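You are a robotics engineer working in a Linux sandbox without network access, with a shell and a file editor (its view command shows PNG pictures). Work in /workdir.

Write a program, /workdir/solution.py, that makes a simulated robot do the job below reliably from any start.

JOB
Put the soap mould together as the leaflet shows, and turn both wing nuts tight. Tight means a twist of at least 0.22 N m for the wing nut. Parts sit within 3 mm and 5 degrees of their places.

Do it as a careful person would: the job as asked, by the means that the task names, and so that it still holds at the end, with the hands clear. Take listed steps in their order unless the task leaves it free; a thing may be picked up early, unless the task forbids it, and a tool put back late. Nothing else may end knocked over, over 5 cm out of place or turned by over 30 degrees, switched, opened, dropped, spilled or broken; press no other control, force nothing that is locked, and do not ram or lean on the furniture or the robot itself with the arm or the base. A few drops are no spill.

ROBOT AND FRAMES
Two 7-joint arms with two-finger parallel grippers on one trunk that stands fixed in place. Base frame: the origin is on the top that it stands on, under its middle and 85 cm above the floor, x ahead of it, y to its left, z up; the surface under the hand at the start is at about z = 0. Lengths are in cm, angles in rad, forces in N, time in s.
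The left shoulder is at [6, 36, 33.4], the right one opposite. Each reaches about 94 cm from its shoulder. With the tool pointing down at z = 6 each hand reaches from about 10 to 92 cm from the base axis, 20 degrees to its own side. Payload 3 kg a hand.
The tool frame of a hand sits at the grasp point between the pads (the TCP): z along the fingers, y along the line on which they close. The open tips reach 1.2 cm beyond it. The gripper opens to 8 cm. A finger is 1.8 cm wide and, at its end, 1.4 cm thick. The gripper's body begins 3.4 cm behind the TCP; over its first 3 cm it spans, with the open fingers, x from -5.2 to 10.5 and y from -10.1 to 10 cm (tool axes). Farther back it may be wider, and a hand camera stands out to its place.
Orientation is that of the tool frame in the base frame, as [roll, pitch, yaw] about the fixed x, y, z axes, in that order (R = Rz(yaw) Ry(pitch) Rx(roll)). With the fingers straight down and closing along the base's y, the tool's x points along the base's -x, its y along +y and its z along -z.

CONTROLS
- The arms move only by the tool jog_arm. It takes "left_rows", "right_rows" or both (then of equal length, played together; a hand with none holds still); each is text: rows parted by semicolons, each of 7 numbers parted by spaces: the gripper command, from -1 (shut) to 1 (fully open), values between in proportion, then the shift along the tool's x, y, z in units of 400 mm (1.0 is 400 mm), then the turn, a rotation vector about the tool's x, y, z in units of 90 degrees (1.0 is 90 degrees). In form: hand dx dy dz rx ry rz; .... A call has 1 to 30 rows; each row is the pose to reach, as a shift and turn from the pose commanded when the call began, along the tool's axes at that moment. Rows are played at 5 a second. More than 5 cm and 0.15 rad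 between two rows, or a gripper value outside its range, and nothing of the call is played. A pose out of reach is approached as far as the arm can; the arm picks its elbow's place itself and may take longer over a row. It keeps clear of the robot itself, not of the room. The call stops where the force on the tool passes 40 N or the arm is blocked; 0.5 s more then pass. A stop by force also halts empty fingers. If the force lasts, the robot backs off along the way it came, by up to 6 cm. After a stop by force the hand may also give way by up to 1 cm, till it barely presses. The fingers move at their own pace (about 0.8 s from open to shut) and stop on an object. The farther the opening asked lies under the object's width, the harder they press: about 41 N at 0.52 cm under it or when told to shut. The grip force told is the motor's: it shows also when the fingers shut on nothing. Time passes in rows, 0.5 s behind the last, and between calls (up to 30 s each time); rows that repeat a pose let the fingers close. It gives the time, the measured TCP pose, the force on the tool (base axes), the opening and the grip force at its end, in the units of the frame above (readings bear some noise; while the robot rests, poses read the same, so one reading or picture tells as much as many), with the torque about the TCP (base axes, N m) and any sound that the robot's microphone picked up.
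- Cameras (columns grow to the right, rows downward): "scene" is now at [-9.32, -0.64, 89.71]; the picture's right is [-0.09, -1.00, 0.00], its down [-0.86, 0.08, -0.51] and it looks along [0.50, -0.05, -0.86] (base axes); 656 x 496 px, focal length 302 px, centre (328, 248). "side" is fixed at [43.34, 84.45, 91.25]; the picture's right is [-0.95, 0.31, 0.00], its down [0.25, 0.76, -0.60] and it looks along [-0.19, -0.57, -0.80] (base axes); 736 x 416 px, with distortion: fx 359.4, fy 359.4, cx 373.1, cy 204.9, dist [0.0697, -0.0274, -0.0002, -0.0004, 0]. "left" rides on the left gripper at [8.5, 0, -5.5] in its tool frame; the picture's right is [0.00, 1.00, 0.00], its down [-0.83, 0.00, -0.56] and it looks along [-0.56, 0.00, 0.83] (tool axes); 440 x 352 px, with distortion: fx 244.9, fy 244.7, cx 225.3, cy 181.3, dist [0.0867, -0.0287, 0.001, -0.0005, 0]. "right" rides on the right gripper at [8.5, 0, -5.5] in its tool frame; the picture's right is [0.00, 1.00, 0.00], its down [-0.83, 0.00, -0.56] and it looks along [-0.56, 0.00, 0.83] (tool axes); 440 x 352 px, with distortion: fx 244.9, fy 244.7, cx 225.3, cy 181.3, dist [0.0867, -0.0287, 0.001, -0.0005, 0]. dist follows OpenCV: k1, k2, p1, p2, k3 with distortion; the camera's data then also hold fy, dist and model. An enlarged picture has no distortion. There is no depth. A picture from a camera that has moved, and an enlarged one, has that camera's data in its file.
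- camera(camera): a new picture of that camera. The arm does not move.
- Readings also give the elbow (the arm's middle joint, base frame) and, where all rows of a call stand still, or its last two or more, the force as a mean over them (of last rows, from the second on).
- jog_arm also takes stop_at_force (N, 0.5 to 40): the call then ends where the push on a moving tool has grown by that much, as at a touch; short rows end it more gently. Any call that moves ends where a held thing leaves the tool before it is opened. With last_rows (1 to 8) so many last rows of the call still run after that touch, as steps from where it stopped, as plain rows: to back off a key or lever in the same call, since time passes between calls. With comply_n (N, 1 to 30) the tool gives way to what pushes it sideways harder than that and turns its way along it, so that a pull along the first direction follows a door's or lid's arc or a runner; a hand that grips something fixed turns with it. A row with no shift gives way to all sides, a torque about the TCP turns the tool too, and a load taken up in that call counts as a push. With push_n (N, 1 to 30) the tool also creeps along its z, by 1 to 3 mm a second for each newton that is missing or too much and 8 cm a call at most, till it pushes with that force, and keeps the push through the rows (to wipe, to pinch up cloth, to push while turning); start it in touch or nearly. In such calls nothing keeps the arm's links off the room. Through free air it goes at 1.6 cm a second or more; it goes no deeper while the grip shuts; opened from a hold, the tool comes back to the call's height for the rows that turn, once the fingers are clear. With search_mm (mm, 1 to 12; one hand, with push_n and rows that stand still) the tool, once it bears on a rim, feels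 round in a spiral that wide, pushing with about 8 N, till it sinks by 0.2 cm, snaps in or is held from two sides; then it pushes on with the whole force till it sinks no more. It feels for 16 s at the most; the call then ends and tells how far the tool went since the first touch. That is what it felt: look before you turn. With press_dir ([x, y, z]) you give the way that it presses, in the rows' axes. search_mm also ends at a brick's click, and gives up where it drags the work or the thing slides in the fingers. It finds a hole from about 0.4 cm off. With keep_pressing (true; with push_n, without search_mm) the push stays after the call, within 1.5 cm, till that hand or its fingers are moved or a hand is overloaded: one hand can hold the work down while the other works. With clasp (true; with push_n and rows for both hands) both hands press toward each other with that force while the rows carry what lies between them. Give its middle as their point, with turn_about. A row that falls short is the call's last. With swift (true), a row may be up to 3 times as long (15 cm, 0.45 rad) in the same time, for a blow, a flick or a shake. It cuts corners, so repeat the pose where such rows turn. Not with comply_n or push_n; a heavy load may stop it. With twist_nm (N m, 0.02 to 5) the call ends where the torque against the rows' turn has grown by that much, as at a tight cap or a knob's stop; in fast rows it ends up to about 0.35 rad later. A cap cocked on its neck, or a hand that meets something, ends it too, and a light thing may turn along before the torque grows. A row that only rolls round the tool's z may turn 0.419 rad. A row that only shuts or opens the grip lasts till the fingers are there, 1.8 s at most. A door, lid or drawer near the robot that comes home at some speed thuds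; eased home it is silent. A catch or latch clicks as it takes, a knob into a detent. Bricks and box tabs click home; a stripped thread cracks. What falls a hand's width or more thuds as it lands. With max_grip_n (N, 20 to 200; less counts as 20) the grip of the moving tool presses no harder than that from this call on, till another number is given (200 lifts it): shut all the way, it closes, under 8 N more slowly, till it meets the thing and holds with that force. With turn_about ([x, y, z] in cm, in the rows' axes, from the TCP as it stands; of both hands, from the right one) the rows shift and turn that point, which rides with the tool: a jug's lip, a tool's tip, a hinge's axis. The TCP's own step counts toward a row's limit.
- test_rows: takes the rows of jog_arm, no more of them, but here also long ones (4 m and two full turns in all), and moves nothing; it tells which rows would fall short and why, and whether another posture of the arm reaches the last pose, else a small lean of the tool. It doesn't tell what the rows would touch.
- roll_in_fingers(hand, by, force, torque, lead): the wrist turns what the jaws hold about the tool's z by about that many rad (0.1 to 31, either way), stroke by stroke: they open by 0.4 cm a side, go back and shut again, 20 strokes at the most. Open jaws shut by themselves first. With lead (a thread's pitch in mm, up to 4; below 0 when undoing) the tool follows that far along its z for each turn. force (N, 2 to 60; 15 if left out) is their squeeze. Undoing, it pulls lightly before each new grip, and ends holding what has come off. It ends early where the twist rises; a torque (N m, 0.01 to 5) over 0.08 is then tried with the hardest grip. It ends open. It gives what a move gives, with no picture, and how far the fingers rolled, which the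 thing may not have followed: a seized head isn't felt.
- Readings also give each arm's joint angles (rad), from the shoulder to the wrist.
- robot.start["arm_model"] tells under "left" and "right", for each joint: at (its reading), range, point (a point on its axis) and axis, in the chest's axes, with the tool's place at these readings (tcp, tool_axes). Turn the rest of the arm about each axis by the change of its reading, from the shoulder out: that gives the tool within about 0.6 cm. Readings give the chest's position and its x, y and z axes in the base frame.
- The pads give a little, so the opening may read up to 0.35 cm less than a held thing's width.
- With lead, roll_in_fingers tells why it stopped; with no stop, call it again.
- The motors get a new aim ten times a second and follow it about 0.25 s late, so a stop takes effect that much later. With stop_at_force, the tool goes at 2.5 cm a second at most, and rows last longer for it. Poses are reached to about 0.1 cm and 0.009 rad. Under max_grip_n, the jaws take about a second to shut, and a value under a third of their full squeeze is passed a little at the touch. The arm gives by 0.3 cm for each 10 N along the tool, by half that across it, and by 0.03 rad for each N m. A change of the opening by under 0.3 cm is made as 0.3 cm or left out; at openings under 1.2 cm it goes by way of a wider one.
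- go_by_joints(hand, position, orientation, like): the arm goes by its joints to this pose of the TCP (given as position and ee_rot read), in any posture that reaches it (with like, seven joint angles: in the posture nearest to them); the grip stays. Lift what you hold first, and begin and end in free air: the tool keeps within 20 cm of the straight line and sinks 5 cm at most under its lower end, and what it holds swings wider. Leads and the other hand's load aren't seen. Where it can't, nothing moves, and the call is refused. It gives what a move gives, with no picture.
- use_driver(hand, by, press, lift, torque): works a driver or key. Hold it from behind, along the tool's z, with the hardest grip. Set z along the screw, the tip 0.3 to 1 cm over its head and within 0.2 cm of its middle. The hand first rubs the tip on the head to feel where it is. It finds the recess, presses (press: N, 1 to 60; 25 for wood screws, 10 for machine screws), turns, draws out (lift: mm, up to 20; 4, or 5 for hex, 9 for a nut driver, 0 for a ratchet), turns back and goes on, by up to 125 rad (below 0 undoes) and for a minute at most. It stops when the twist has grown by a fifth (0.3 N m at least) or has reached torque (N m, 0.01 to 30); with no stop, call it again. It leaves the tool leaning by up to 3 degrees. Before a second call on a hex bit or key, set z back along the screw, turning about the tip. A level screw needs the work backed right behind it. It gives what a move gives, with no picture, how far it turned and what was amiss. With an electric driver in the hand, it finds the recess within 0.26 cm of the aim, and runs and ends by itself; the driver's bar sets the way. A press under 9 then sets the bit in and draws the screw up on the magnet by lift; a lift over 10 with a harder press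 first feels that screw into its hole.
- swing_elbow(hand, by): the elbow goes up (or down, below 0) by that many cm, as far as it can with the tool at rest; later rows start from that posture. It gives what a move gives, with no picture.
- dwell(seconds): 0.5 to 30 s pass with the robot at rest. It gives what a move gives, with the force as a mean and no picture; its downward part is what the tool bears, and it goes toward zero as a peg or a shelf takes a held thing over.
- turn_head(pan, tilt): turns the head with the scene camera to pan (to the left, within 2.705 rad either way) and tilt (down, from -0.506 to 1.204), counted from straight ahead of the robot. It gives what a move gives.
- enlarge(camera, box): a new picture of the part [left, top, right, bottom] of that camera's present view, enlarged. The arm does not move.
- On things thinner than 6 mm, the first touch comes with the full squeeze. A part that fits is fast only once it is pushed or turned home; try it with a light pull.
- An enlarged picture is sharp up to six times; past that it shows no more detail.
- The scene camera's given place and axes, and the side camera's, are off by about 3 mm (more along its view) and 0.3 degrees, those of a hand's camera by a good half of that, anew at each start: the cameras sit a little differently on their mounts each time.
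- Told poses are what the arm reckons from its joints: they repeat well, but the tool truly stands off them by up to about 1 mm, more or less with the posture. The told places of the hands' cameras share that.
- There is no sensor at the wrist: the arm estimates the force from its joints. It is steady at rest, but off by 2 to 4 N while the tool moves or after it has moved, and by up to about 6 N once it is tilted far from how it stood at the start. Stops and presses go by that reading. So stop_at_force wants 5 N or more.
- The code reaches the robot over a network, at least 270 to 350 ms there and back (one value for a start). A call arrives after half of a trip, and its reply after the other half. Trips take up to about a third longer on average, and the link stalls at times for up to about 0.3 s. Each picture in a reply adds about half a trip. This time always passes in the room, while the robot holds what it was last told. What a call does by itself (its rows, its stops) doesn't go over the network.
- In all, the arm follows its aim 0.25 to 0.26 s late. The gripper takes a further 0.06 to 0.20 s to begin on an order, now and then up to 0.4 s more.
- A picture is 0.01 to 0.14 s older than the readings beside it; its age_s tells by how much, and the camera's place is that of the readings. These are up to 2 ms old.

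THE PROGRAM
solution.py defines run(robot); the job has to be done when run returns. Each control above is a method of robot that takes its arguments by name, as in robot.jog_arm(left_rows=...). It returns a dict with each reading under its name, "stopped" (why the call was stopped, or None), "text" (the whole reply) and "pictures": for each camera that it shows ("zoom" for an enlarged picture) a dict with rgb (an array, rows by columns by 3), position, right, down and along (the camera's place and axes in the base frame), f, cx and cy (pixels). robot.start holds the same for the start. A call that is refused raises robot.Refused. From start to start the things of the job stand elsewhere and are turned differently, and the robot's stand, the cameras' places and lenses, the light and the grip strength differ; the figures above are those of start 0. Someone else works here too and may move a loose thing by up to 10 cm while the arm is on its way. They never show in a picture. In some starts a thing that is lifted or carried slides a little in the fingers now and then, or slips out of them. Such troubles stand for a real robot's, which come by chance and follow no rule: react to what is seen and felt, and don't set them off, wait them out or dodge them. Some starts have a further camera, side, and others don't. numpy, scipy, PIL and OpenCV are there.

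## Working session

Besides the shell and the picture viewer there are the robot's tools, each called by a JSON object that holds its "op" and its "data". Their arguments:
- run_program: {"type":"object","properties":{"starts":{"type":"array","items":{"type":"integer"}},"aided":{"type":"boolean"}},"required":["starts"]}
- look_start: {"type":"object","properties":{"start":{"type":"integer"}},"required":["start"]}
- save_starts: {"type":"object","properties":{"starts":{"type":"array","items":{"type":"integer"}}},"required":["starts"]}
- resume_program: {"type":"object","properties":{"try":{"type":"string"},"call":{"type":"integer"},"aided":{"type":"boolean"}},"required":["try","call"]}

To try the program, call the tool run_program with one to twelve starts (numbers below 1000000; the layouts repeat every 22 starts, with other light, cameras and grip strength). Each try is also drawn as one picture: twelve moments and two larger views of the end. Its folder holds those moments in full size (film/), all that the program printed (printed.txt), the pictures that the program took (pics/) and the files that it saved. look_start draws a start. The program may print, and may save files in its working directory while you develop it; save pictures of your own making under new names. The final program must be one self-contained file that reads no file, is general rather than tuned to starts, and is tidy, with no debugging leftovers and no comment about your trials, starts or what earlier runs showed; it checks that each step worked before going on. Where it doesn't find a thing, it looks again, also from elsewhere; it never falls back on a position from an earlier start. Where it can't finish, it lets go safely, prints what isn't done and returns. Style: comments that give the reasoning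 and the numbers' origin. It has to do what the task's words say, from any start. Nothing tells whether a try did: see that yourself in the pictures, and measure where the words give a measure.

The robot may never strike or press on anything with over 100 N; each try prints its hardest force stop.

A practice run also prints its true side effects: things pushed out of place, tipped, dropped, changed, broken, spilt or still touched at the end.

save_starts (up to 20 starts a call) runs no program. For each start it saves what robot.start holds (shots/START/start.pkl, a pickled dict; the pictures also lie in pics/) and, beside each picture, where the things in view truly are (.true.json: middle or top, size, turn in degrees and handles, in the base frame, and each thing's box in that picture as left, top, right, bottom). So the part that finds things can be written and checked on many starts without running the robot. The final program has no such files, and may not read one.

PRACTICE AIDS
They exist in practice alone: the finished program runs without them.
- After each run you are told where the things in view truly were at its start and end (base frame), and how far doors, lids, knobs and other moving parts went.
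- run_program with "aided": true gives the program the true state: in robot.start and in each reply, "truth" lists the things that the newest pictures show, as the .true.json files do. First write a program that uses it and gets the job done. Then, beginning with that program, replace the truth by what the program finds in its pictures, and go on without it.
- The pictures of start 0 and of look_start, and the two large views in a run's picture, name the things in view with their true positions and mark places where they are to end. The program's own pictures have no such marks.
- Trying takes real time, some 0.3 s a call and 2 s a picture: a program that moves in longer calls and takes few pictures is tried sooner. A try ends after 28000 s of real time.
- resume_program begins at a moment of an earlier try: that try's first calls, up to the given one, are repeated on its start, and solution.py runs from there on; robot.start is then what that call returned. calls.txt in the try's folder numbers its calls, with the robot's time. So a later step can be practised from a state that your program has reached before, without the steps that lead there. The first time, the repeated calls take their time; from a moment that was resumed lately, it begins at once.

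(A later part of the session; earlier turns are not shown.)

```bash
cd /workdir; cat dev/src/00_head* dev/src/10_geom* dev/src/20_shapes* dev/src/25_bench*
```

```text
"""Puts the soap mould together as its leaflet shows, and turns both wing nuts tight.

The leaflet's order: two sides, the long divider, two ends, three cross dividers, two clamp
blocks, two wing nuts.

All is measured with the hands' cameras, by laying the edges of known shapes on those in enlarged
pictures: first the base, then each part before it is taken, in the fingers, and in its seat.
A part that no hand can bring straight in is stood up on the floor, handed to the other arm or
drawn out into the open. A check that fails raises a Setback: the hands are emptied, the part is
looked for, and the step is planned anew.
"""

import collections
import contextlib
import functools
import itertools
import random

import cv2
import numpy as np
from scipy.spatial.transform import Rotation


# ----------------------------------------------------------------------------
# Poses: 4 x 4 matrices, lengths in cm
# ----------------------------------------------------------------------------

X, Y, Z = np.eye(3)
DEG = np.pi / 180


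def pose(position=(0, 0, 0), axes=np.eye(3)):
    matrix = np.eye(4)
    matrix[:3, :3], matrix[:3, 3] = axes, position
    return matrix


def shift(x=0.0, y=0.0, z=0.0):
    return pose((x, y, z))


def turn(axis, angle=1.0):
    return pose(axes=cv2.Rodrigues(np.asarray(axis, float) * angle)[0])


def inv(matrix):
    return pose(-matrix[:3, :3].T @ matrix[:3, 3], matrix[:3, :3].T)


def carry(matrix, points):
    """The points as they lie once `matrix` has moved them."""
    return np.asarray(points, float) @ matrix[:3, :3].T + matrix[:3, 3]


def unit(vectors):
    return vectors / np.maximum(np.linalg.norm(vectors, axis=-1, keepdims=True), 1e-9)


def cross(a, b):
    """The same as np.cross, but several times as fast on small arrays."""
    return a[..., [1, 2, 0]] * b[..., [2, 0, 1]] - a[..., [2, 0, 1]] * b[..., [1, 2, 0]]


def step_of(matrix):
    """A pose as six numbers: its shift and its rotation vector."""
    return np.r_[matrix[:3, 3], Rotation.from_matrix(matrix[:3, :3]).as_rotvec()]


def from_step(step):
    return pose(step[:3], cv2.Rodrigues(np.asarray(step[3:], float))[0])


def gap(a, b):
    """Distance and angle between two poses."""
    step = step_of(inv(a) @ b)
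    return np.linalg.norm(step[:3]), np.linalg.norm(step[3:])


def between(a, b, share):
    return a @ from_step(step_of(inv(a) @ b) * share)


def lifted(matrix, height):
    return shift(z=height) @ matrix


def tool_pose(position, closing, pointing):
    """The tool with its fingers along `pointing`, closing along `closing`."""
    y, z = unit(np.asarray(closing, float)), unit(np.asarray(pointing, float))
    return pose(position, np.c_[np.cross(y, z), y, z])


def from_above(position, yaw, tilt=0.0):
    """The tool pointing down. At no yaw its camera is on the robot's side; tilt raises the camera."""
    return pose(position) @ turn(Z, yaw) @ turn(Y, np.pi + tilt)


def yaw_of(matrix):
    return np.arctan2(matrix[1, 0], matrix[0, 0])


# ----------------------------------------------------------------------------
# Shapes
# ----------------------------------------------------------------------------

def box(xs, ys, zs):
    """A box, as the matrix that maps the cube from -1 to 1 onto it."""
    low, high = np.array([sorted(xs), sorted(ys), sorted(zs)], float).T
    return pose((low + high) / 2, np.diag((high - low) / 2))


def post(x, y, radius, height):
    """Four boxes that make an eight-sided post round a cylinder."""
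    arm = box((-radius, radius), (-0.42 * radius, 0.42 * radius), (0, height))
    return [shift(x, y) @ turn(Z, k * np.pi / 4) @ arm for k in range(4)]


def clearance(moving, fixed, far=4.0, singly=False):
    """For each set of boxes in `moving`, its least gap to the boxes `fixed` (or to each singly), at most `far`.

    Two boxes are apart by at least the widest gap along a face's normal or across
    two of their edges (the separating axis theorem).
    """
    boxes = moving.reshape(-1, 4, 4)
    gaps = np.full((len(boxes), len(fixed) if singly else 1), float(far))
    for first in range(0, len(boxes), 1000):  # in lots, to spare memory
        lot = boxes[first:first + 1000]
        spans = [np.abs(each[:, :3, :3]).sum(2) for each in (lot, fixed)]
        rough = np.abs(lot[:, None, :3, 3] - fixed[:, :3, 3]) - spans[0][:, None] - spans[1]
        mine, theirs = np.nonzero((rough < far).all(2))
        a, b = (each[:, :3, :3].transpose(0, 2, 1) for each in (lot[mine], fixed[theirs]))
        across = cross(unit(a)[:, :, None], unit(b)[:, None]).reshape(-1, 9, 3) + 1e-6 * Z
        ways = unit(np.concatenate([a, b, across], 1))
        offset = (lot[mine, :3, 3] - fixed[theirs, :3, 3])[..., None]
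        extent = np.abs(ways @ np.concatenate([a, b], 1).transpose(0, 2, 1)).sum(2)
        np.minimum.at(gaps, (first + mine, theirs * singly), (np.abs(ways @ offset)[..., 0] - extent).max(1))
    gaps = gaps.reshape(*moving.shape[:-2], gaps.shape[1]).min(-2)
    return gaps if singly else gaps.min(-1)


def prism(outline, axis, low, high):
    """A convex outline drawn out along an axis, as the corners of its two ends."""
    return np.array([np.insert(np.array(outline, float), axis, end, axis=1) for end in (low, high)])


def slab(xs, ys, zs):
    return prism([(xs[0], ys[0]), (xs[1], ys[0]), (xs[1], ys[1]), (xs[0], ys[1])], 2, *zs)


def rod(radius, low, high, y=0.0):
    angles = np.arange(24) * np.pi / 12
    return prism(np.c_[radius * np.cos(angles), y + radius * np.sin(angles)], 2, low, high)


def spread(length, spacing):
    """Shares of a length, about `spacing` apart and clear of its ends."""
    count = max(1, round(length / spacing))
    return (np.arange(count) + 0.5) / count


class Shape:
    """A thing made of convex prisms, with points sown along its edges and over its faces."""

    def __init__(self, prisms, spacing, holes=(), boxes=None):
        self.prisms = prisms
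        self.corners = np.concatenate([each.reshape(-1, 3) for each in prisms])
        self.low, self.high = self.corners.min(0), self.corners.max(0)
        self.middle = (self.low + self.high) / 2
        self.size = np.linalg.norm(self.high - self.low)
        self.boxes = np.array([box(*zip(self.low, self.high))] if boxes is None else boxes)
        planes = [self._planes(each) for each in prisms]
        self.planes = np.concatenate(planes)
        self.firsts = np.cumsum([0] + [len(each) for each in planes[:-1]])

        edges = np.concatenate([self._edges(each, spacing) for each in prisms])
        points, ways, faces, smooth = edges[:, :3], edges[:, 3:6], edges[:, 6:9], edges[:, 12] > 0
        # Where prisms join flush there is no edge: the material fills half the way round, or all.
        angles = (np.arange(24)[:, None, None] + 0.5) * np.pi / 12
        ring = points + 0.02 * (np.cos(angles) * faces + np.sin(angles) * np.cross(ways, faces))
        filled = sum(self.holds(each).astype(int) for each in ring)
        keep = np.where(smooth, filled < 14, (np.abs(filled - 12) > 1) & (filled < 23))
        edges[filled > 13, 6:12] = 0  # a hollow edge is never an outline
        rims = [self._edges(each, spacing) for each in holes]
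        rims = [np.c_[rim[:, :6], np.zeros((len(rim), 7))][rim[:, 12] == 0] for rim in rims]
        edges = np.concatenate([edges[keep]] + rims)
        self.points, self.ways, self.smooth = edges[:, :3], edges[:, 3:6], edges[:, 12] > 0
        self.faces = edges[:, 6:12].reshape(-1, 2, 3)

        spots = np.concatenate([self._spots(each, plane, 2 * spacing) for each, plane in zip(prisms, planes)])
        self.spots = spots[~self.holds(spots)]

    @staticmethod
    def _planes(corners):
        """Outward normals and offsets: first of the sides, then of the two ends."""
        axis = unit(corners[1, 0] - corners[0, 0])
        normals = np.r_[unit(np.cross(np.roll(corners[0], -1, 0) - corners[0], axis)), [-axis, axis]]
        anchors = np.r_[corners[0], corners[:, 0]]
        normals *= np.sign(((anchors - corners.mean((0, 1))) * normals).sum(1))[:, None]
        return np.c_[normals, -(normals * anchors).sum(1)]

    @classmethod
    def _edges(cls, corners, spacing):
        """Rows of: point, way, the normals of the two faces, whether it only stands for a curve."""
        normals, count = cls._planes(corners)[:, :3], corners.shape[1]
        lines = [(corners[0, k], corners[1, k], k, (k - 1) % count, count > 12) for k in range(count)]
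        lines += [(corners[end, k], corners[end, (k + 1) % count], k, count + end, False)
                  for k in range(count) for end in (0, 1)]
        return np.array([np.r_[a + share * (b - a), unit(b - a), normals[one], normals[other], smooth]
                         for a, b, one, other, smooth in lines if count > 12 or np.linalg.norm(b - a) > 0.3
                         for share in spread(np.linalg.norm(b - a), spacing)])

    @staticmethod
    def _spots(corners, planes, spacing):
        """Points just off the faces."""
        count = corners.shape[1]
        spots = [end.mean(0) + share * (corner - end.mean(0)) + 0.01 * plane[:3]
                 for end, plane in zip(corners, planes[count:])
                 for corner in end[::1 + count // 8] for share in (0.3, 0.65)]
        for k in range(0, count, 1 + count // 12):
            along, up = corners[0, (k + 1) % count] - corners[0, k], corners[1, k] - corners[0, k]
            spots += [corners[0, k] + a * along + b * up + 0.01 * planes[k, :3]
                      for a in spread(np.linalg.norm(along), spacing) for b in spread(np.linalg.norm(up), spacing)]
        return np.array(spots)

    def holds(self, points):
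        depth = points @ self.planes[:, :3].T + self.planes[:, 3]
        return (np.maximum.reduceat(depth, self.firsts, axis=-1) < 0).any(-1)

    def hides(self, points, eye):
        """Which points the shape hides from an eye, all in its own frame."""
        points = points + 0.03 * unit(eye - points)
        start = points @ self.planes[:, :3].T + self.planes[:, 3]
        rate = (eye - points) @ self.planes[:, :3].T + 1e-12
        share = -start / rate
        enter = np.maximum.reduceat(np.where(rate < 0, share, 0), self.firsts, axis=-1)
        leave = np.minimum.reduceat(np.where(rate > 0, share, 1), self.firsts, axis=-1)
        return (np.maximum(enter, 0) < np.minimum(leave, 1)).any(-1)


def board(length, thickness, height, notches, upward):
    """A board standing on z = 0 along x; `notches` gives the middle and width of each."""
    depth, bevel = 2.25, 0.2
    stops = [-length / 2] + [x + side * width / 2 for x, width in notches for side in (-1, 1)] + [length / 2]
    outlines = [[(-length / 2, 0), (length / 2, 0), (length / 2, height - depth), (-length / 2, height - depth)]]
    for left, right in zip(stops[::2], stops[1::2]):
        outlines.append(
            [(left, height - depth), (right, height - depth)]
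            + ([(right, height - bevel), (right - bevel, height)] if right < stops[-1] else [(right, height)])
            + ([(left + bevel, height), (left, height - bevel)] if left > stops[0] else [(left, height)]))
    return Shape([prism([(x, z if upward else height - z) for x, z in outline], 1, -thickness / 2, thickness / 2)
                  for outline in outlines], 0.5)


# The kit, as measured in enlarged pictures. Every part stands on z = 0 as it does in the mould.
THIN, THICK = 0.52, 1.32  # widths of the notches and grooves: 0.12 over the boards
BOARD_TOP, GROOVE_FLOOR, BASE_TOP, MOULD_TOP = 0.9, 2.1, 2.7, 7.1
SIDE_X, END_Y, CELL_Y, STUD_Y = 5.8, 8.9, 4.25, 11.45
STUD_TOP, THREAD_TOP, BLOCK_TOP = 9.6, 8.7, 8.1

CELL_NOTCHES = [(-CELL_Y, THIN), (0, THIN), (CELL_Y, THIN)]
NUT_ROLL = 16 * DEG  # a lying nut rolls this far, till the tip of one wing is down
WING = np.array([(0.74, 0.25), (1.87, 0.7), (2.07, 1.9), (1.42, 2.07), (0.7, 1.23)])
SHAPES = {
    "side": board(21, 1.2, 5, [(-END_Y, THICK), *CELL_NOTCHES, (END_Y, THICK)], True),
    "long divider": board(16.3, 0.4, 5, CELL_NOTCHES, True),
    "end": board(15, 1.2, 4.4, [(-SIDE_X, THICK), (SIDE_X, THICK)], False),
    "cross divider": board(15, 0.4, 4.4, [(-SIDE_X, THICK), (0, THIN), (SIDE_X, THICK)], False),
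    "clamp block": Shape([slab((-1.8, 1.8), (-1.3, 1.3), (0, 5.4)), slab((1.8, 3.1), (-1.3, 1.3), (4.4, 5.4))],
                         0.3, holes=[rod(0.39, 0, 5.4)],
                         boxes=[box((-1.8, 1.8), (-1.3, 1.3), (0, 5.4)), box((1.8, 3.1), (-1.3, 1.3), (4.4, 5.4))]),
    "wing nut": Shape([rod(0.8, 0, 1.2), prism(WING, 1, -0.16, 0.16), prism(WING * (-1, 1), 1, -0.16, 0.16)],
                      0.17, holes=[rod(0.35, 0, 1.2)],
                      boxes=[box((-0.8, 0.8), (-0.8, 0.8), (0, 1.2)), box((-1.9, 1.9), (-0.16, 0.16), (0.4, 1.5))]
                      + [box((way * 1.15, way * 2.07), (-0.16, 0.16), (0.7, 2.07)) for way in (1, -1)]),
}


def base_shape():
    """The base with its grooves and studs. Its frame, on the table under the base's middle with
    y through the studs and x away from the robot, is the frame of the mould."""
    strips = [(-8, -SIDE_X - THICK / 2, 0), (-SIDE_X - THICK / 2, -SIDE_X + THICK / 2, 10.56),
              (-SIDE_X + THICK / 2, -THIN / 2, 0)]
    strips += [(-THIN / 2, THIN / 2, 8.21)] + [(-high, -low, groove) for low, high, groove in strips]
    prisms = [slab((-8, 8), (-13.4, 13.4), (BOARD_TOP, GROOVE_FLOOR))]
    for low, high, groove in strips:
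        prisms += [slab((low, high), ys, (GROOVE_FLOOR, BASE_TOP))
                   for ys in ([(-13.4, -groove), (groove, 13.4)] if groove else [(-13.4, 13.4)])]
    prisms += [rod(0.3, BASE_TOP, STUD_TOP, y) for y in (-STUD_Y, STUD_Y)]
    studs = [box((-0.3, 0.3), (y - 0.3, y + 0.3), (BASE_TOP, STUD_TOP)) for y in (-STUD_Y, STUD_Y)]
    return Shape(prisms, 0.6, boxes=[box((-8, 8), (-13.4, 13.4), (0, BASE_TOP))] + studs)


BASE = base_shape()


# ----------------------------------------------------------------------------
# What takes up room
# ----------------------------------------------------------------------------

# In the frame of the mould: the board that the base is cleated to, and the bars of its two racks.
BOARD = box((-16.7, 9.8), (-30.2, 27.8), (0, BOARD_TOP))
FIXTURE = np.array(
    [BOARD, box((-9.1, 9.1), (-9.2, 9.2), (0, 2.3)), box((-4.8, 4.8), (-14.5, 14.5), (0, 2.3))]
    + [box((x - 0.7, x + 0.7), (16.2, 27.2), (0, 2.4)) for x in (-9.95, 3.05)]
    + [box((x - 0.7, x + 0.7), (-29.8, -15.2), (0, 2.4)) for x in (-4.6, 1.7)])
# The slots of the racks, where the boards are kept standing.
SLOTS = [(kind, shift(x, y, 1.2)) for x, slots in (
    (-3.42, [("side", 17.73), ("long divider", 21.66), ("side", 25.58)]),
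    (-1.44, [("end", -16.89), ("end", -20.19), ("cross divider", -23.11), ("cross divider", -25.81),
             ("cross divider", -28.52)])) for kind, y in slots]
# What stands round the board, each with about 0.5 cm to spare.
SURROUNDINGS = np.array([
    box((-4.8, 7.5), (-47, -35.6), (0, 17.1)), box((-3.1, 5.7), (-47, -36.6), (0, 21.7)),  # flaker
    box((-12.5, -4), (-45, -39.4), (0, 16)), box((-7, -4), (-45, -37.5), (0, 5.5)),  # its crank and its drawer
    box((-5, 7.5), (-47, -34.5), (0, 0.8)),  # its foot
    shift(0.4) @ turn(Y, 27 * DEG) @ box((0, 15), (28, 75), (0, 31.5)), box((13.5, 40), (28, 75), (0, 32)),  # leaflet
    box((13, 22), (13.5, 21.7), (0, 24.5)), box((10.9, 13), (14.5, 19.5), (14.5, 24.5)),  # spray bottle and its nozzle
    box((18.5, 40), (-8, 28), (0, 26.5)),  # pressure sprayer
    box((11.8, 16.5), (-22, -10), (0, 5.6)),  # batteries
    box((19, 40), (-47, 28), (0, 8)), box((-25, 1), (38, 75), (0, 8)),  # trays and other small things
    box((30, 40), (-90, 90), (0, 70))])  # wall
# The air over the mould's cells and over the racks. What slips from the fingers there may fall out of their reach.
PITS = np.array([box((-6, 6), (-8.5, 8.5), (0, 99)),
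                 box((-4, 40), (-60, -16.7), (0, 99)), box((-9.2, 40), (17.7, 60), (0, 99))])
# In the robot's frame: the table, and the foot, the plate and the tube of the mast.
STAND = np.array([box((-20, 80), (-100, 100), (-9, 0)), *post(0, 0, 5.4, 8), box((-14, 7.8), (-3.2, 3.2), (8, 11.5)),
                  shift(z=10) @ turn(Y, -12 * DEG) @ box((-8, 3.5), (-3.5, 3.5), (0, 90))])
OPEN_AIR = np.array([30.0, 0, 30])  # between the arms and over the board: room to turn the hand

# The hand in the tool's frame: body, cable box, camera and its stalk, wrist.
CAMERA = pose((8.5, 0, -5.5), unit(np.array([(0, 1, 0), (-0.83, 0, -0.56), (-0.56, 0, 0.83)])).T)
HAND = [box((-2.3, 2.3), (-10.3, 10.3), (-11, -3.3)), box((-5.5, -2), (-2.1, 2.1), (-8.3, -4)),
        CAMERA @ box((-2.2, 2.2), (-1.75, 1.75), (-2.5, 0.4)), box((2, 8), (-1.5, 1.5), (-10.5, -6.5)),
        box((-3, 3), (-9.5, 9.5), (-17, -11)), box((-5, 5), (-5, 5), (-29, -11))]
# A finger, from its pad outward. Behind the pad its back slopes out by 0.75 cm for each cm.
FINGER = np.array([box((-0.9, 0.9), (0, 1.4), (-2, 1.2)), box((-1.1, 1.1), (0, 2.7), (-3.3, -2)),
                   pose((0, 1.3, -1.2), [(1, 0, 0), (0, 0.7, -0.6), (0, 0, 0.8)])])


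def hand_boxes(opening):
    """The six boxes of the fingers, then those of the rest of the hand."""
    finger = shift(y=opening / 2) @ FINGER
    return np.concatenate([finger, turn(Z, np.pi) @ finger, HAND])


@functools.cache
def assembly(seats):
    """The base with boards in their seats as one shape. Each seat is a kind and six numbers."""
    return Shape(BASE.prisms + [carry(from_step(np.array(seat)), each) for kind, *seat in seats
                                for each in SHAPES[kind].prisms], 0.6)


class Part:
    """One part of the kit and where it was last known to be."""

    def __init__(self, kind, where):
        self.kind, self.shape, self.pose = kind, SHAPES[kind], where
        self.is_board = self.shape.size > 10
        self.visited = []  # the poses it has been taken from
        self.seat = None  # its place in the mould, once it is there
        self.tight = False

    @property
    def boxes(self):
        return self.pose @ self.shape.boxes

    @property
    def middle(self):
        return carry(self.pose, self.shape.middle)


class Bench:
    """The mould's frame and the parts found so far."""

    def __init__(self):
        self.frame = None
        self.parts = []
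        self.stand = STAND

    def boxes(self, without=()):
        if self.frame is None:
            # Until the base is found, keep above everything that could stand on the table.
            return np.concatenate([self.stand, [box((10, 80), (-75, 75), (0, 27))]])
        return np.concatenate([self.stand, self.frame @ np.concatenate([FIXTURE, SURROUNDINGS, BASE.boxes])]
                              + [part.boxes for part in self.parts if part not in without])

    def hiders(self, without=()):
        return [(BASE, self.frame)] + [(part.shape, part.pose) for part in self.parts if part not in without]

    def seated(self):
        return [part for part in self.parts if part.seat is not None]

    def floor(self, points):
        """Height of the board or the table at some points."""
        inside = np.abs(carry(np.linalg.inv(self.frame @ BOARD), points)[..., :2]).max(-1) < 1
        return np.where(inside, BOARD_TOP, 0.0)

    def laid(self, shape, where):
        """A pose, raised or lowered till a thing of that shape touches the floor."""
        corners = carry(where, shape.corners)
        return lifted(where, (self.floor(corners) - corners[:, 2]).max())
```

```bash
cd /workdir; cat dev/src/50_arm* dev/src/55_eyes*
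```

```text
# ----------------------------------------------------------------------------
# Moving an arm
# ----------------------------------------------------------------------------

# The first joint stays turned a little inward, so that the shoulder's bulges point away from the bench.
PARKED = np.array([0.3, -0.65, -1.0, 2.1, -0.55, 1.4, -0.8])
# Moves by the joints are fast, and a touch on the way could pass 100 N. The arm's model is good
# to 0.6 cm and the joints lag unevenly by about as much, so such a move keeps this far off all things.
MARGIN = 1.5


class Setback(Exception):
    """A step did not work out; the job goes on from a fresh look."""


class Stuck(Setback):
    """No way on is known, and only a better look could bring one up."""


class Arm:
    """One arm, its gripper and its camera."""

    def __init__(self, robot, side, readings, bench):
        self.robot, self.side, self.readings, self.bench = robot, side, readings, bench
        self.chain = Chain(robot.start, side)
        self.other = None
        # The pose it is making for, and those at which something went wrong, with how much that tells against them.
        self.errand, self.mishaps = None, []
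        # Rows count from the commanded pose, which no reading gives.
        self.aim = self.pose
        self.opening = float(np.clip(self.width, 0, 8))
        # The part in the fingers, how it was taken, and its pose in the tool's frame.
        self.held, self.grasp, self.hold = None, None, None
        # How the camera truly sits against where it is said to be, and how it sees the base's wood.
        self.mount, self.wood = np.eye(4), None
        x, y, _ = self.chain.shoulder
        # Its foot and column, with the 1.5 cm that the robot keeps clear of itself.
        self.column = np.array([box((x - 17, x), (y - 10, y + 10), (0, 10)),
                                *post(x, y, 9.3, 10), *post(x, y, 8.3, 42)])
        bench.stand = np.concatenate([bench.stand, self.column])
        self.parked = np.concatenate([self.chain.limbs(PARKED, 1.5)[0], self.chain.forward(PARKED)[0] @ hand_boxes(8)])

    def read(self, name):
        return np.array(self.readings[f"{self.side}_{name}"], float)

    @property
    def pose(self):
        return pose(self.read("position"), Rotation.from_euler("xyz", self.read("ee_rot")).as_matrix())

    @property
    def joints(self):
        return self.read("joint angles")

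    @property
    def roll(self):
        """How far the last joint has turned the hand about its fingers, from the middle of its range."""
        return (self.joints[6] - self.chain.mid[6]) * np.sign(self.chain.axes[6] @ self.chain.tool[:3, 2])

    @property
    def width(self):
        return float(self.read("gripper_width"))

    # Room

    def boxes(self):
        """The hand and what it holds, in the tool's frame."""
        hand = hand_boxes(self.width)
        return np.concatenate([hand, self.hold @ self.held.shape.boxes]) if self.held else hand

    def obstacles(self):
        """What the hand has to keep off. The other arm counts as it stands now."""
        other = self.other
        return np.concatenate([self.bench.boxes((self.held, other.held)),
                               other.chain.limbs(other.joints, 1.5)[0], other.pose @ other.boxes()])

    def forearm_gaps(self, joints):
        """The gaps between the forearm and each of the bench's things and of the other arm's column."""
        fixed = self.bench.boxes((self.held, self.other.held))
        not_own = ~(fixed[:, None] == self.column).all((2, 3)).any(1)
        return clearance(self.chain.limbs(joints)[:, 4:], fixed[not_own], MARGIN + 1, singly=True)

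    def above(self, tool, least):
        """A pose at least so far above this one, and little more, at which the hand is in free air."""
        poses = np.array([lifted(tool, height) for height in least + np.arange(12)])
        gaps = clearance(poses[:, None] @ self.boxes(), self.obstacles(), MARGIN, singly=True)
        # A tall thing stays as near at every height; that is no reason to stay near the low ones, too.
        return poses[((gaps - gaps.max(0)).min(1) - 0.08 * np.arange(12)).argmax()]

    def posture(self, target, near=None, below=None):
        """The best joint angles for a pose and what they cost, or (None, inf).

        With `below`, the arm has to get from there to that second pose as well.
        """
        joints = self.chain.postures(target)
        if not len(joints):
            return None, np.inf

        def strain(joints):
            room = self.forearm_gaps(joints).min(1)
            return np.where(room > 0.2, self.chain.strain(joints) + 0.5 * np.maximum(0, 2 - room), np.inf)

        cost = strain(joints)
        if below is not None:
            lower, arrived = self.chain.solve(below, joints, hold_third=True)
            arrived &= (self.chain.room(lower) > 0.12) & (np.abs(lower - joints).max(1) < 1)
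            cost = np.where(arrived, np.maximum(cost, strain(lower)), np.inf)
        if near is not None:
            cost += 0.1 * np.abs(joints - near).sum(1)
        return (joints[cost.argmin()], cost.min()) if cost.min() < np.inf else (None, np.inf)

    def approach(self, goal, near=None):
        """The same for coming down to a pose past the other arm. Where that went wrong before, it costs more."""
        room = clearance(np.array([lifted(goal, height) @ HAND for height in (0, 4, 8)]), self.other.parked).min()
        joints, cost = self.posture(lifted(goal, 7), near, goal) if room > 0.5 else (None, np.inf)
        return joints, cost + max(0, 2 - room) + sum(
            weight for failed, weight in self.mishaps if np.less(gap(failed, goal), (4, 0.4)).all())

    # Straight moves

    def play(self, poses, **options):
        """One call of jog_arm through these tool poses; returns why it stopped, if it did."""
        steps = [step_of(inv(self.aim) @ row) / np.repeat([40, np.pi / 2], 3) for row in poses]
        rows = "; ".join(" ".join(f"{n:.5f}" for n in (self.opening / 4 - 1, *step)) for step in steps)
        reply = self.robot.jog_arm(**{f"{self.side}_rows": rows}, **options)
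        self.readings.update(reply)
        distance, angle = gap(poses[-1], self.pose)
        if reply["stopped"] or "push_n" in options or distance > 0.6 or angle > 0.1:
            way = poses[-1][:3, 3] - self.aim[:3, 3]
            if "row's line" in str(reply["stopped"]) and np.linalg.norm(way) > 0.05:
                share = (self.pose[:3, 3] - self.aim[:3, 3]) @ way / (way @ way)
                self.aim = between(self.aim, poses[-1], share)
            else:
                self.aim = self.pose
            if not reply["stopped"] and "push_n" not in options:
                return "the arm fell short"
        else:
            self.aim = poses[-1]
        return reply["stopped"]

    def line(self, target, stride=3.0, **options):
        """Straight to a pose. A row may be 5 cm and 0.15 rad long."""
        start = self.aim
        distance, angle = gap(start, target)
        count = int(max(1, np.ceil(distance / stride), np.ceil(angle / 0.12)))
        poses = [between(start, target, (k + 1) / count) for k in range(count)] + [target]
        for first in range(0, len(poses), 30):
            stopped = self.play(poses[first:first + 30], **options)
            if stopped:
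                return stopped
        return None

    def grip(self, opening):
        self.opening = float(np.clip(opening, 0, 8))
        self.play([self.aim] * 2)

    # Moves by the joints

    def route(self, target, joints, refused=(), wary=False):
        """Stops on a clear way to a posture, or None. Between stops the joints turn evenly.

        `refused` lists the legs, as pairs of postures, that the robot would not go.
        A wary way keeps what the hand holds from over the PITS.
        """
        boxes, obstacles = self.boxes(), self.obstacles()
        Stop = collections.namedtuple("Stop", "tool joints")

        def gaps(path):
            tools = self.chain.forward(path)[0][:, None]
            found = [clearance(tools @ boxes, obstacles, MARGIN + 1, singly=True), self.forearm_gaps(path)]
            if wary:
                found.append(clearance(tools @ box(*[(0, 0.1)] * 3), self.bench.frame @ PITS, MARGIN + 1, singly=True))
            return np.concatenate(found, 1)

        def sweep(tools, others):
            """About how far the hand's rim, 10 cm out, goes from each of some poses to the others."""
            return np.linalg.norm((tools - others) * (7, 7, 7, 1), axis=(-2, -1))

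        ends = np.array([self.joints, joints])
        end_tools, end_gaps, verdicts = self.chain.forward(ends)[0], gaps(ends), {}

        def keeps_off(path):
            """Only a thing that is within the margin at an end may be so on the way, and only near that end."""
            away = sweep(self.chain.forward(path)[0][:, None], end_tools)
            return (gaps(path) > np.minimum(MARGIN, (end_gaps - 0.3 + 0.1 * away[..., None]).min(1))).all()

        def clear(a, b):
            key = np.r_[a.joints, b.joints].tobytes()
            if key not in verdicts:
                path = np.linspace(a.joints, b.joints, 13)
                tools = self.chain.forward(path)[0]
                places, steps = tools[:, :3, 3], 12 * sweep(tools[1:], tools[:-1]).max() / MARGIN
                # The robot itself refuses a way that sinks by 5 cm or strays by 20.
                verdicts[key] = (
                    min(places[0, 2], places[-1, 2]) - places[:, 2].min() < 4
                    and np.linalg.norm(places - np.linspace(places[0], places[-1], 13), axis=1).max() < 18
                    and all(np.abs(np.subtract(leg, (a.joints, b.joints))).max() > 0.15 for leg in refused)
                    and keeps_off(path) and (steps < 12 or keeps_off(np.linspace(a.joints, b.joints, int(steps) + 2))))
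            return verdicts[key]

        def stop_at(position, like):
            """The tool turned as it is in a posture, but at another place."""
            moved = pose(position, self.chain.forward(like)[0][0, :3, :3])
            (found,), (arrived,) = self.chain.solve(moved, like)
            good = arrived and np.abs(found - like).max() < 1.2 and self.chain.room(found) > 0.1
            return [Stop(moved, found)] if good else []

        def way_on(way, move, like):
            return [way + [stop] for stop in stop_at(way[-1].tool[:3, 3] + move, like) if clear(way[-1], stop)]

        def plain_ways(end):
            """Ways out of an end that don't turn the hand: upward, or toward the open middle."""
            inward = OPEN_AIR - end.tool[:3, 3]
            moves = [4 * Z, 10 * Z, 22 * Z, 0.4 * inward, inward] + [10 * unit(inward * mask) for mask in (X, Y, X + Y)]
            return [way for move in moves if np.linalg.norm(move) > 3 for way in way_on([end], move, end.joints)]

        def random_ways(ways, far_end):
            """Out of a tight corner: a step any way from any stop, turning a little toward the far end."""
            return [new for way in chance.choices(ways, k=16) for new in way_on(
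                way, 0.2 * (OPEN_AIR - way[-1].tool[:3, 3]) + [chance.gauss(0, 5) for _ in range(3)],
                way[-1].joints + chance.random() ** 2 * (far_end.joints - way[-1].joints) / 2)]

        def length(way):
            return sum(6 + gap(a.tool, b.tool)[0] for a, b in zip(way, way[1:]))

        start, goal, chance = Stop(self.pose, self.joints), Stop(target, joints), random.Random(len(refused))
        exits, entries, tried = [[start]], [[goal]], set()
        for attempt in range(3 if wary else 12):
            # Joints swing the hand in an arc; more legs hold it nearer to the straight line.
            links = sorted((a + b + 8 * legs, k, m, legs) for (k, a), (m, b), legs in itertools.product(
                enumerate(map(length, exits)), enumerate(map(length, entries)), (1, 2, 3) if attempt else (1,))
                if (k, m, legs) not in tried)
            for _, k, m, legs in links[:250] if attempt < 2 else chance.sample(links, min(len(links), 60)):
                tried.add((k, m, legs))
                first, last = exits[k][-1], entries[m][-1]
                middle = [stop for share in np.arange(1, legs) / legs for stop in stop_at(
                    (first.tool + share * (last.tool - first.tool))[:3, 3],
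                    first.joints + share * (last.joints - first.joints))]
                if all(clear(a, b) for a, b in zip([first] + middle, middle + [last])):
                    return exits[k][1:] + middle + entries[m][::-1]
            exits += random_ways(exits, goal) if attempt else plain_ways(start)
            entries += random_ways(entries, start) if attempt else plain_ways(goal)
        return None

    def travel(self, target, joints=None):
        """Through free air to a pose."""
        if joints is None:
            joints = self.posture(target, self.joints)[0]
        refused, small_load = [], self.held and not self.held.is_board
        while joints is not None and len(refused) < 6:
            stops = small_load and self.route(target, joints, refused, wary=True) or self.route(target, joints, refused)
            if not stops:
                break
            for stop, like in stops:
                try:
                    reply = self.robot.go_by_joints(
                        hand=self.side, position=stop[:3, 3].tolist(), like=like.tolist(),
                        orientation=Rotation.from_matrix(stop[:3, :3]).as_euler("xyz").tolist())
                except self.robot.Refused:
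                    refused.append((self.joints, like))
                    break
                self.readings.update(reply)
                self.aim = stop
                if reply["stopped"] or gap(stop, self.pose)[0] > 1:
                    self.aim = self.pose
                    raise Setback(f"the {self.side} arm was stopped on its way: {reply['stopped']}")
            else:
                return
        raise Setback(f"the {self.side} arm has no clear way")

    def hover(self, goal, height):
        """Through free air to some height over a pose, in a posture that can go down to it."""
        target, self.errand = self.above(goal, height), goal
        joints, _ = self.posture(target, self.joints, goal)
        if joints is None:
            raise Setback(f"the {self.side} arm does not reach there")
        self.travel(target, joints)

    def park(self):
        """Out to its own side, high over the table and out of the other arm's way."""
        if np.abs(self.joints - PARKED).max() > 0.1:
            self.travel(self.chain.forward(PARKED)[0][0], PARKED)


# ----------------------------------------------------------------------------
# Looking
# ----------------------------------------------------------------------------

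def zoom(arm, cut):
    return arm.robot.enlarge(camera=arm.side, box=np.round(cut).astype(int).tolist())["pictures"]["zoom"]


def as_picture(arm, shot):
    return Picture(shot, arm.mount, arm.pose @ hand_boxes(arm.width)[:6], arm.wood)


def snap(arm, points=None):
    """A picture of the arm's camera, enlarged so that it just takes in the points."""
    lens = arm.robot.start["pictures"][arm.side]
    size = np.array(lens["rgb"].shape[1::-1], float)
    middle, half = size / 2, size / 2
    if points is not None:
        local = carry(inv(arm.pose @ CAMERA), points)
        pixels = np.clip(lens["f"] * local[:, :2] / np.maximum(local[:, 2:], 1) + (lens["cx"], lens["cy"]), 0, size)
        half = size / 2 * max((np.ptp(pixels, axis=0) / size).max(), 1 / 6)  # sharp up to six times
        middle = np.clip((pixels.min(0) + pixels.max(0)) / 2, half, size - half)
    return as_picture(arm, zoom(arm, np.r_[middle - half, middle + half]))


def mosaic(arm):
    """The camera's whole view at twice its detail, put together from four enlarged pictures."""
    lens = arm.robot.start["pictures"][arm.side]
    size = np.array(lens["rgb"].shape[1::-1])
    whole = {"rgb": np.zeros((*2 * size[::-1], 3), np.uint8), **{name: 2 * lens[name] for name in ("f", "cx", "cy")}}
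    for corner in itertools.product((0, 0.48), repeat=2):
        tile = zoom(arm, np.r_[size * corner, size * np.add(corner, 0.52)])
        ratio = whole["f"] / tile["f"]
        origin = [whole[name] - 0.5 - ratio * (tile[name] - 0.5) for name in ("cx", "cy")]
        cv2.warpAffine(np.ascontiguousarray(tile["rgb"]), np.c_[ratio * np.eye(2), origin], (2 * size).tolist(),
                       whole["rgb"], cv2.INTER_LINEAR, cv2.BORDER_TRANSPARENT)
    return as_picture(arm, {**tile, **whole})


def around(point, radius):
    return point + radius * np.r_[np.eye(3), -np.eye(3)]


def go_look(arm, point, radius, unlike=(), yaw=None):
    """Brings the camera to a thing of that radius, to see it from another side than the eyes `unlike`."""
    arm.other.park()
    distance = 16 + radius  # the fingers, 10 cm ahead of the camera, stay well clear of it
    leeway = min(0.4, 0.7 - radius / distance)
    options = []
    for heading, tilt, aside in itertools.product(
            np.arange(12) * 30 * DEG if yaw is None else [yaw], (0, 17 * DEG, 34 * DEG), (0, -leeway, leeway)):
        tool = from_above((0, 0, 0), heading, tilt)
        # The point lies a little above the picture's middle, clear of the fingers.
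        tool[:3, 3] = point - carry(tool @ CAMERA, distance * unit(np.array([aside, -0.1, 1])))
        eye = carry(tool, CAMERA[:3, 3])
        parted = min([np.arccos(np.clip(unit(eye - point) @ unit(seen - point), -1, 1)) for seen in unlike] + [9])
        cost = 3 * max(0, 40 * DEG - parted) + 0.2 * abs(aside) + tilt ** 2 + 0.1 * gap(tool, arm.aim)[1]
        options.append((cost, tool, eye))
    tools = np.array([tool for _, tool, _ in options])
    room = clearance(tools[:, None] @ arm.boxes(), arm.obstacles())
    ranked = []
    for (cost, tool, eye), free in zip(options, room):
        if free > 2:
            hidden = sum(shape.hides(carry(inv(where), around(point, 0.8)), carry(inv(where), eye)).mean()
                         for shape, where in arm.bench.hiders()[1:]
                         if np.linalg.norm(carry(where, shape.middle) - point) > 1.5)
            ranked.append((cost + 2 * hidden + 0.3 * (4 - free), tool))
    ranked.sort(key=lambda option: option[0])
    best = (np.inf, None, None)
    for cost, tool in ranked:
        if cost + 0.3 > best[0]:
            break
        joints, strain = arm.posture(tool, arm.joints)
        if cost + strain < best[0] and arm.route(tool, joints):
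            best = (cost + strain, tool, joints)
    if best[1] is None:
        raise Setback(f"the {arm.side} camera cannot get there")
    arm.travel(*best[1:])


def close_ups(arms, point, radius, unlike=()):
    """Two pictures of a place from different sides, by the first arm that gets there; or None."""
    for arm in arms:
        pictures = []
        try:
            for _ in range(2):
                go_look(arm, point, radius, [*unlike, *(picture.eye for picture in pictures)])
                pictures.append(snap(arm, around(point, radius + 1.5)))
            return pictures
        except Setback:
            continue
    return None


def overlook(arm, eye, yaw=0.0):
    """Brings the camera to a place, looking straight down."""
    arm.other.park()
    tool = from_above((0, 0, 0), yaw, np.arcsin(-CAMERA[0, 2]))
    tool[:3, 3] = eye - carry(tool, CAMERA[:3, 3])
    arm.travel(tool)


def calibrate(arm, earlier=()):
    """Measures the base, and how the camera sits on the hand, by looking from three sides."""
    bench, pictures = arm.bench, list(earlier)
    for yaw in (0, -90 * DEG, 90 * DEG, 45 * DEG, -45 * DEG):
        if len(pictures) < 3 + len(earlier):
            try:
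                go_look(arm, carry(bench.frame, BASE_TOP * Z), 14, yaw=yaw)
            except Setback:
                continue
            pictures.append(snap(arm, carry(bench.frame, BASE.corners * (1.15, 1.1, 0.3))))
    if len(pictures) < 2:
        raise Setback(f"the {arm.side} camera does not get a view of the base")
    bench.frame, arm.mount = fit_base(bench.frame, pictures, bench.hiders()[1:])
    for picture in pictures:
        picture.camera = picture.told @ arm.mount
    arm.wood = np.median([wood_hue(picture, bench.frame) for picture in pictures], 0)
```

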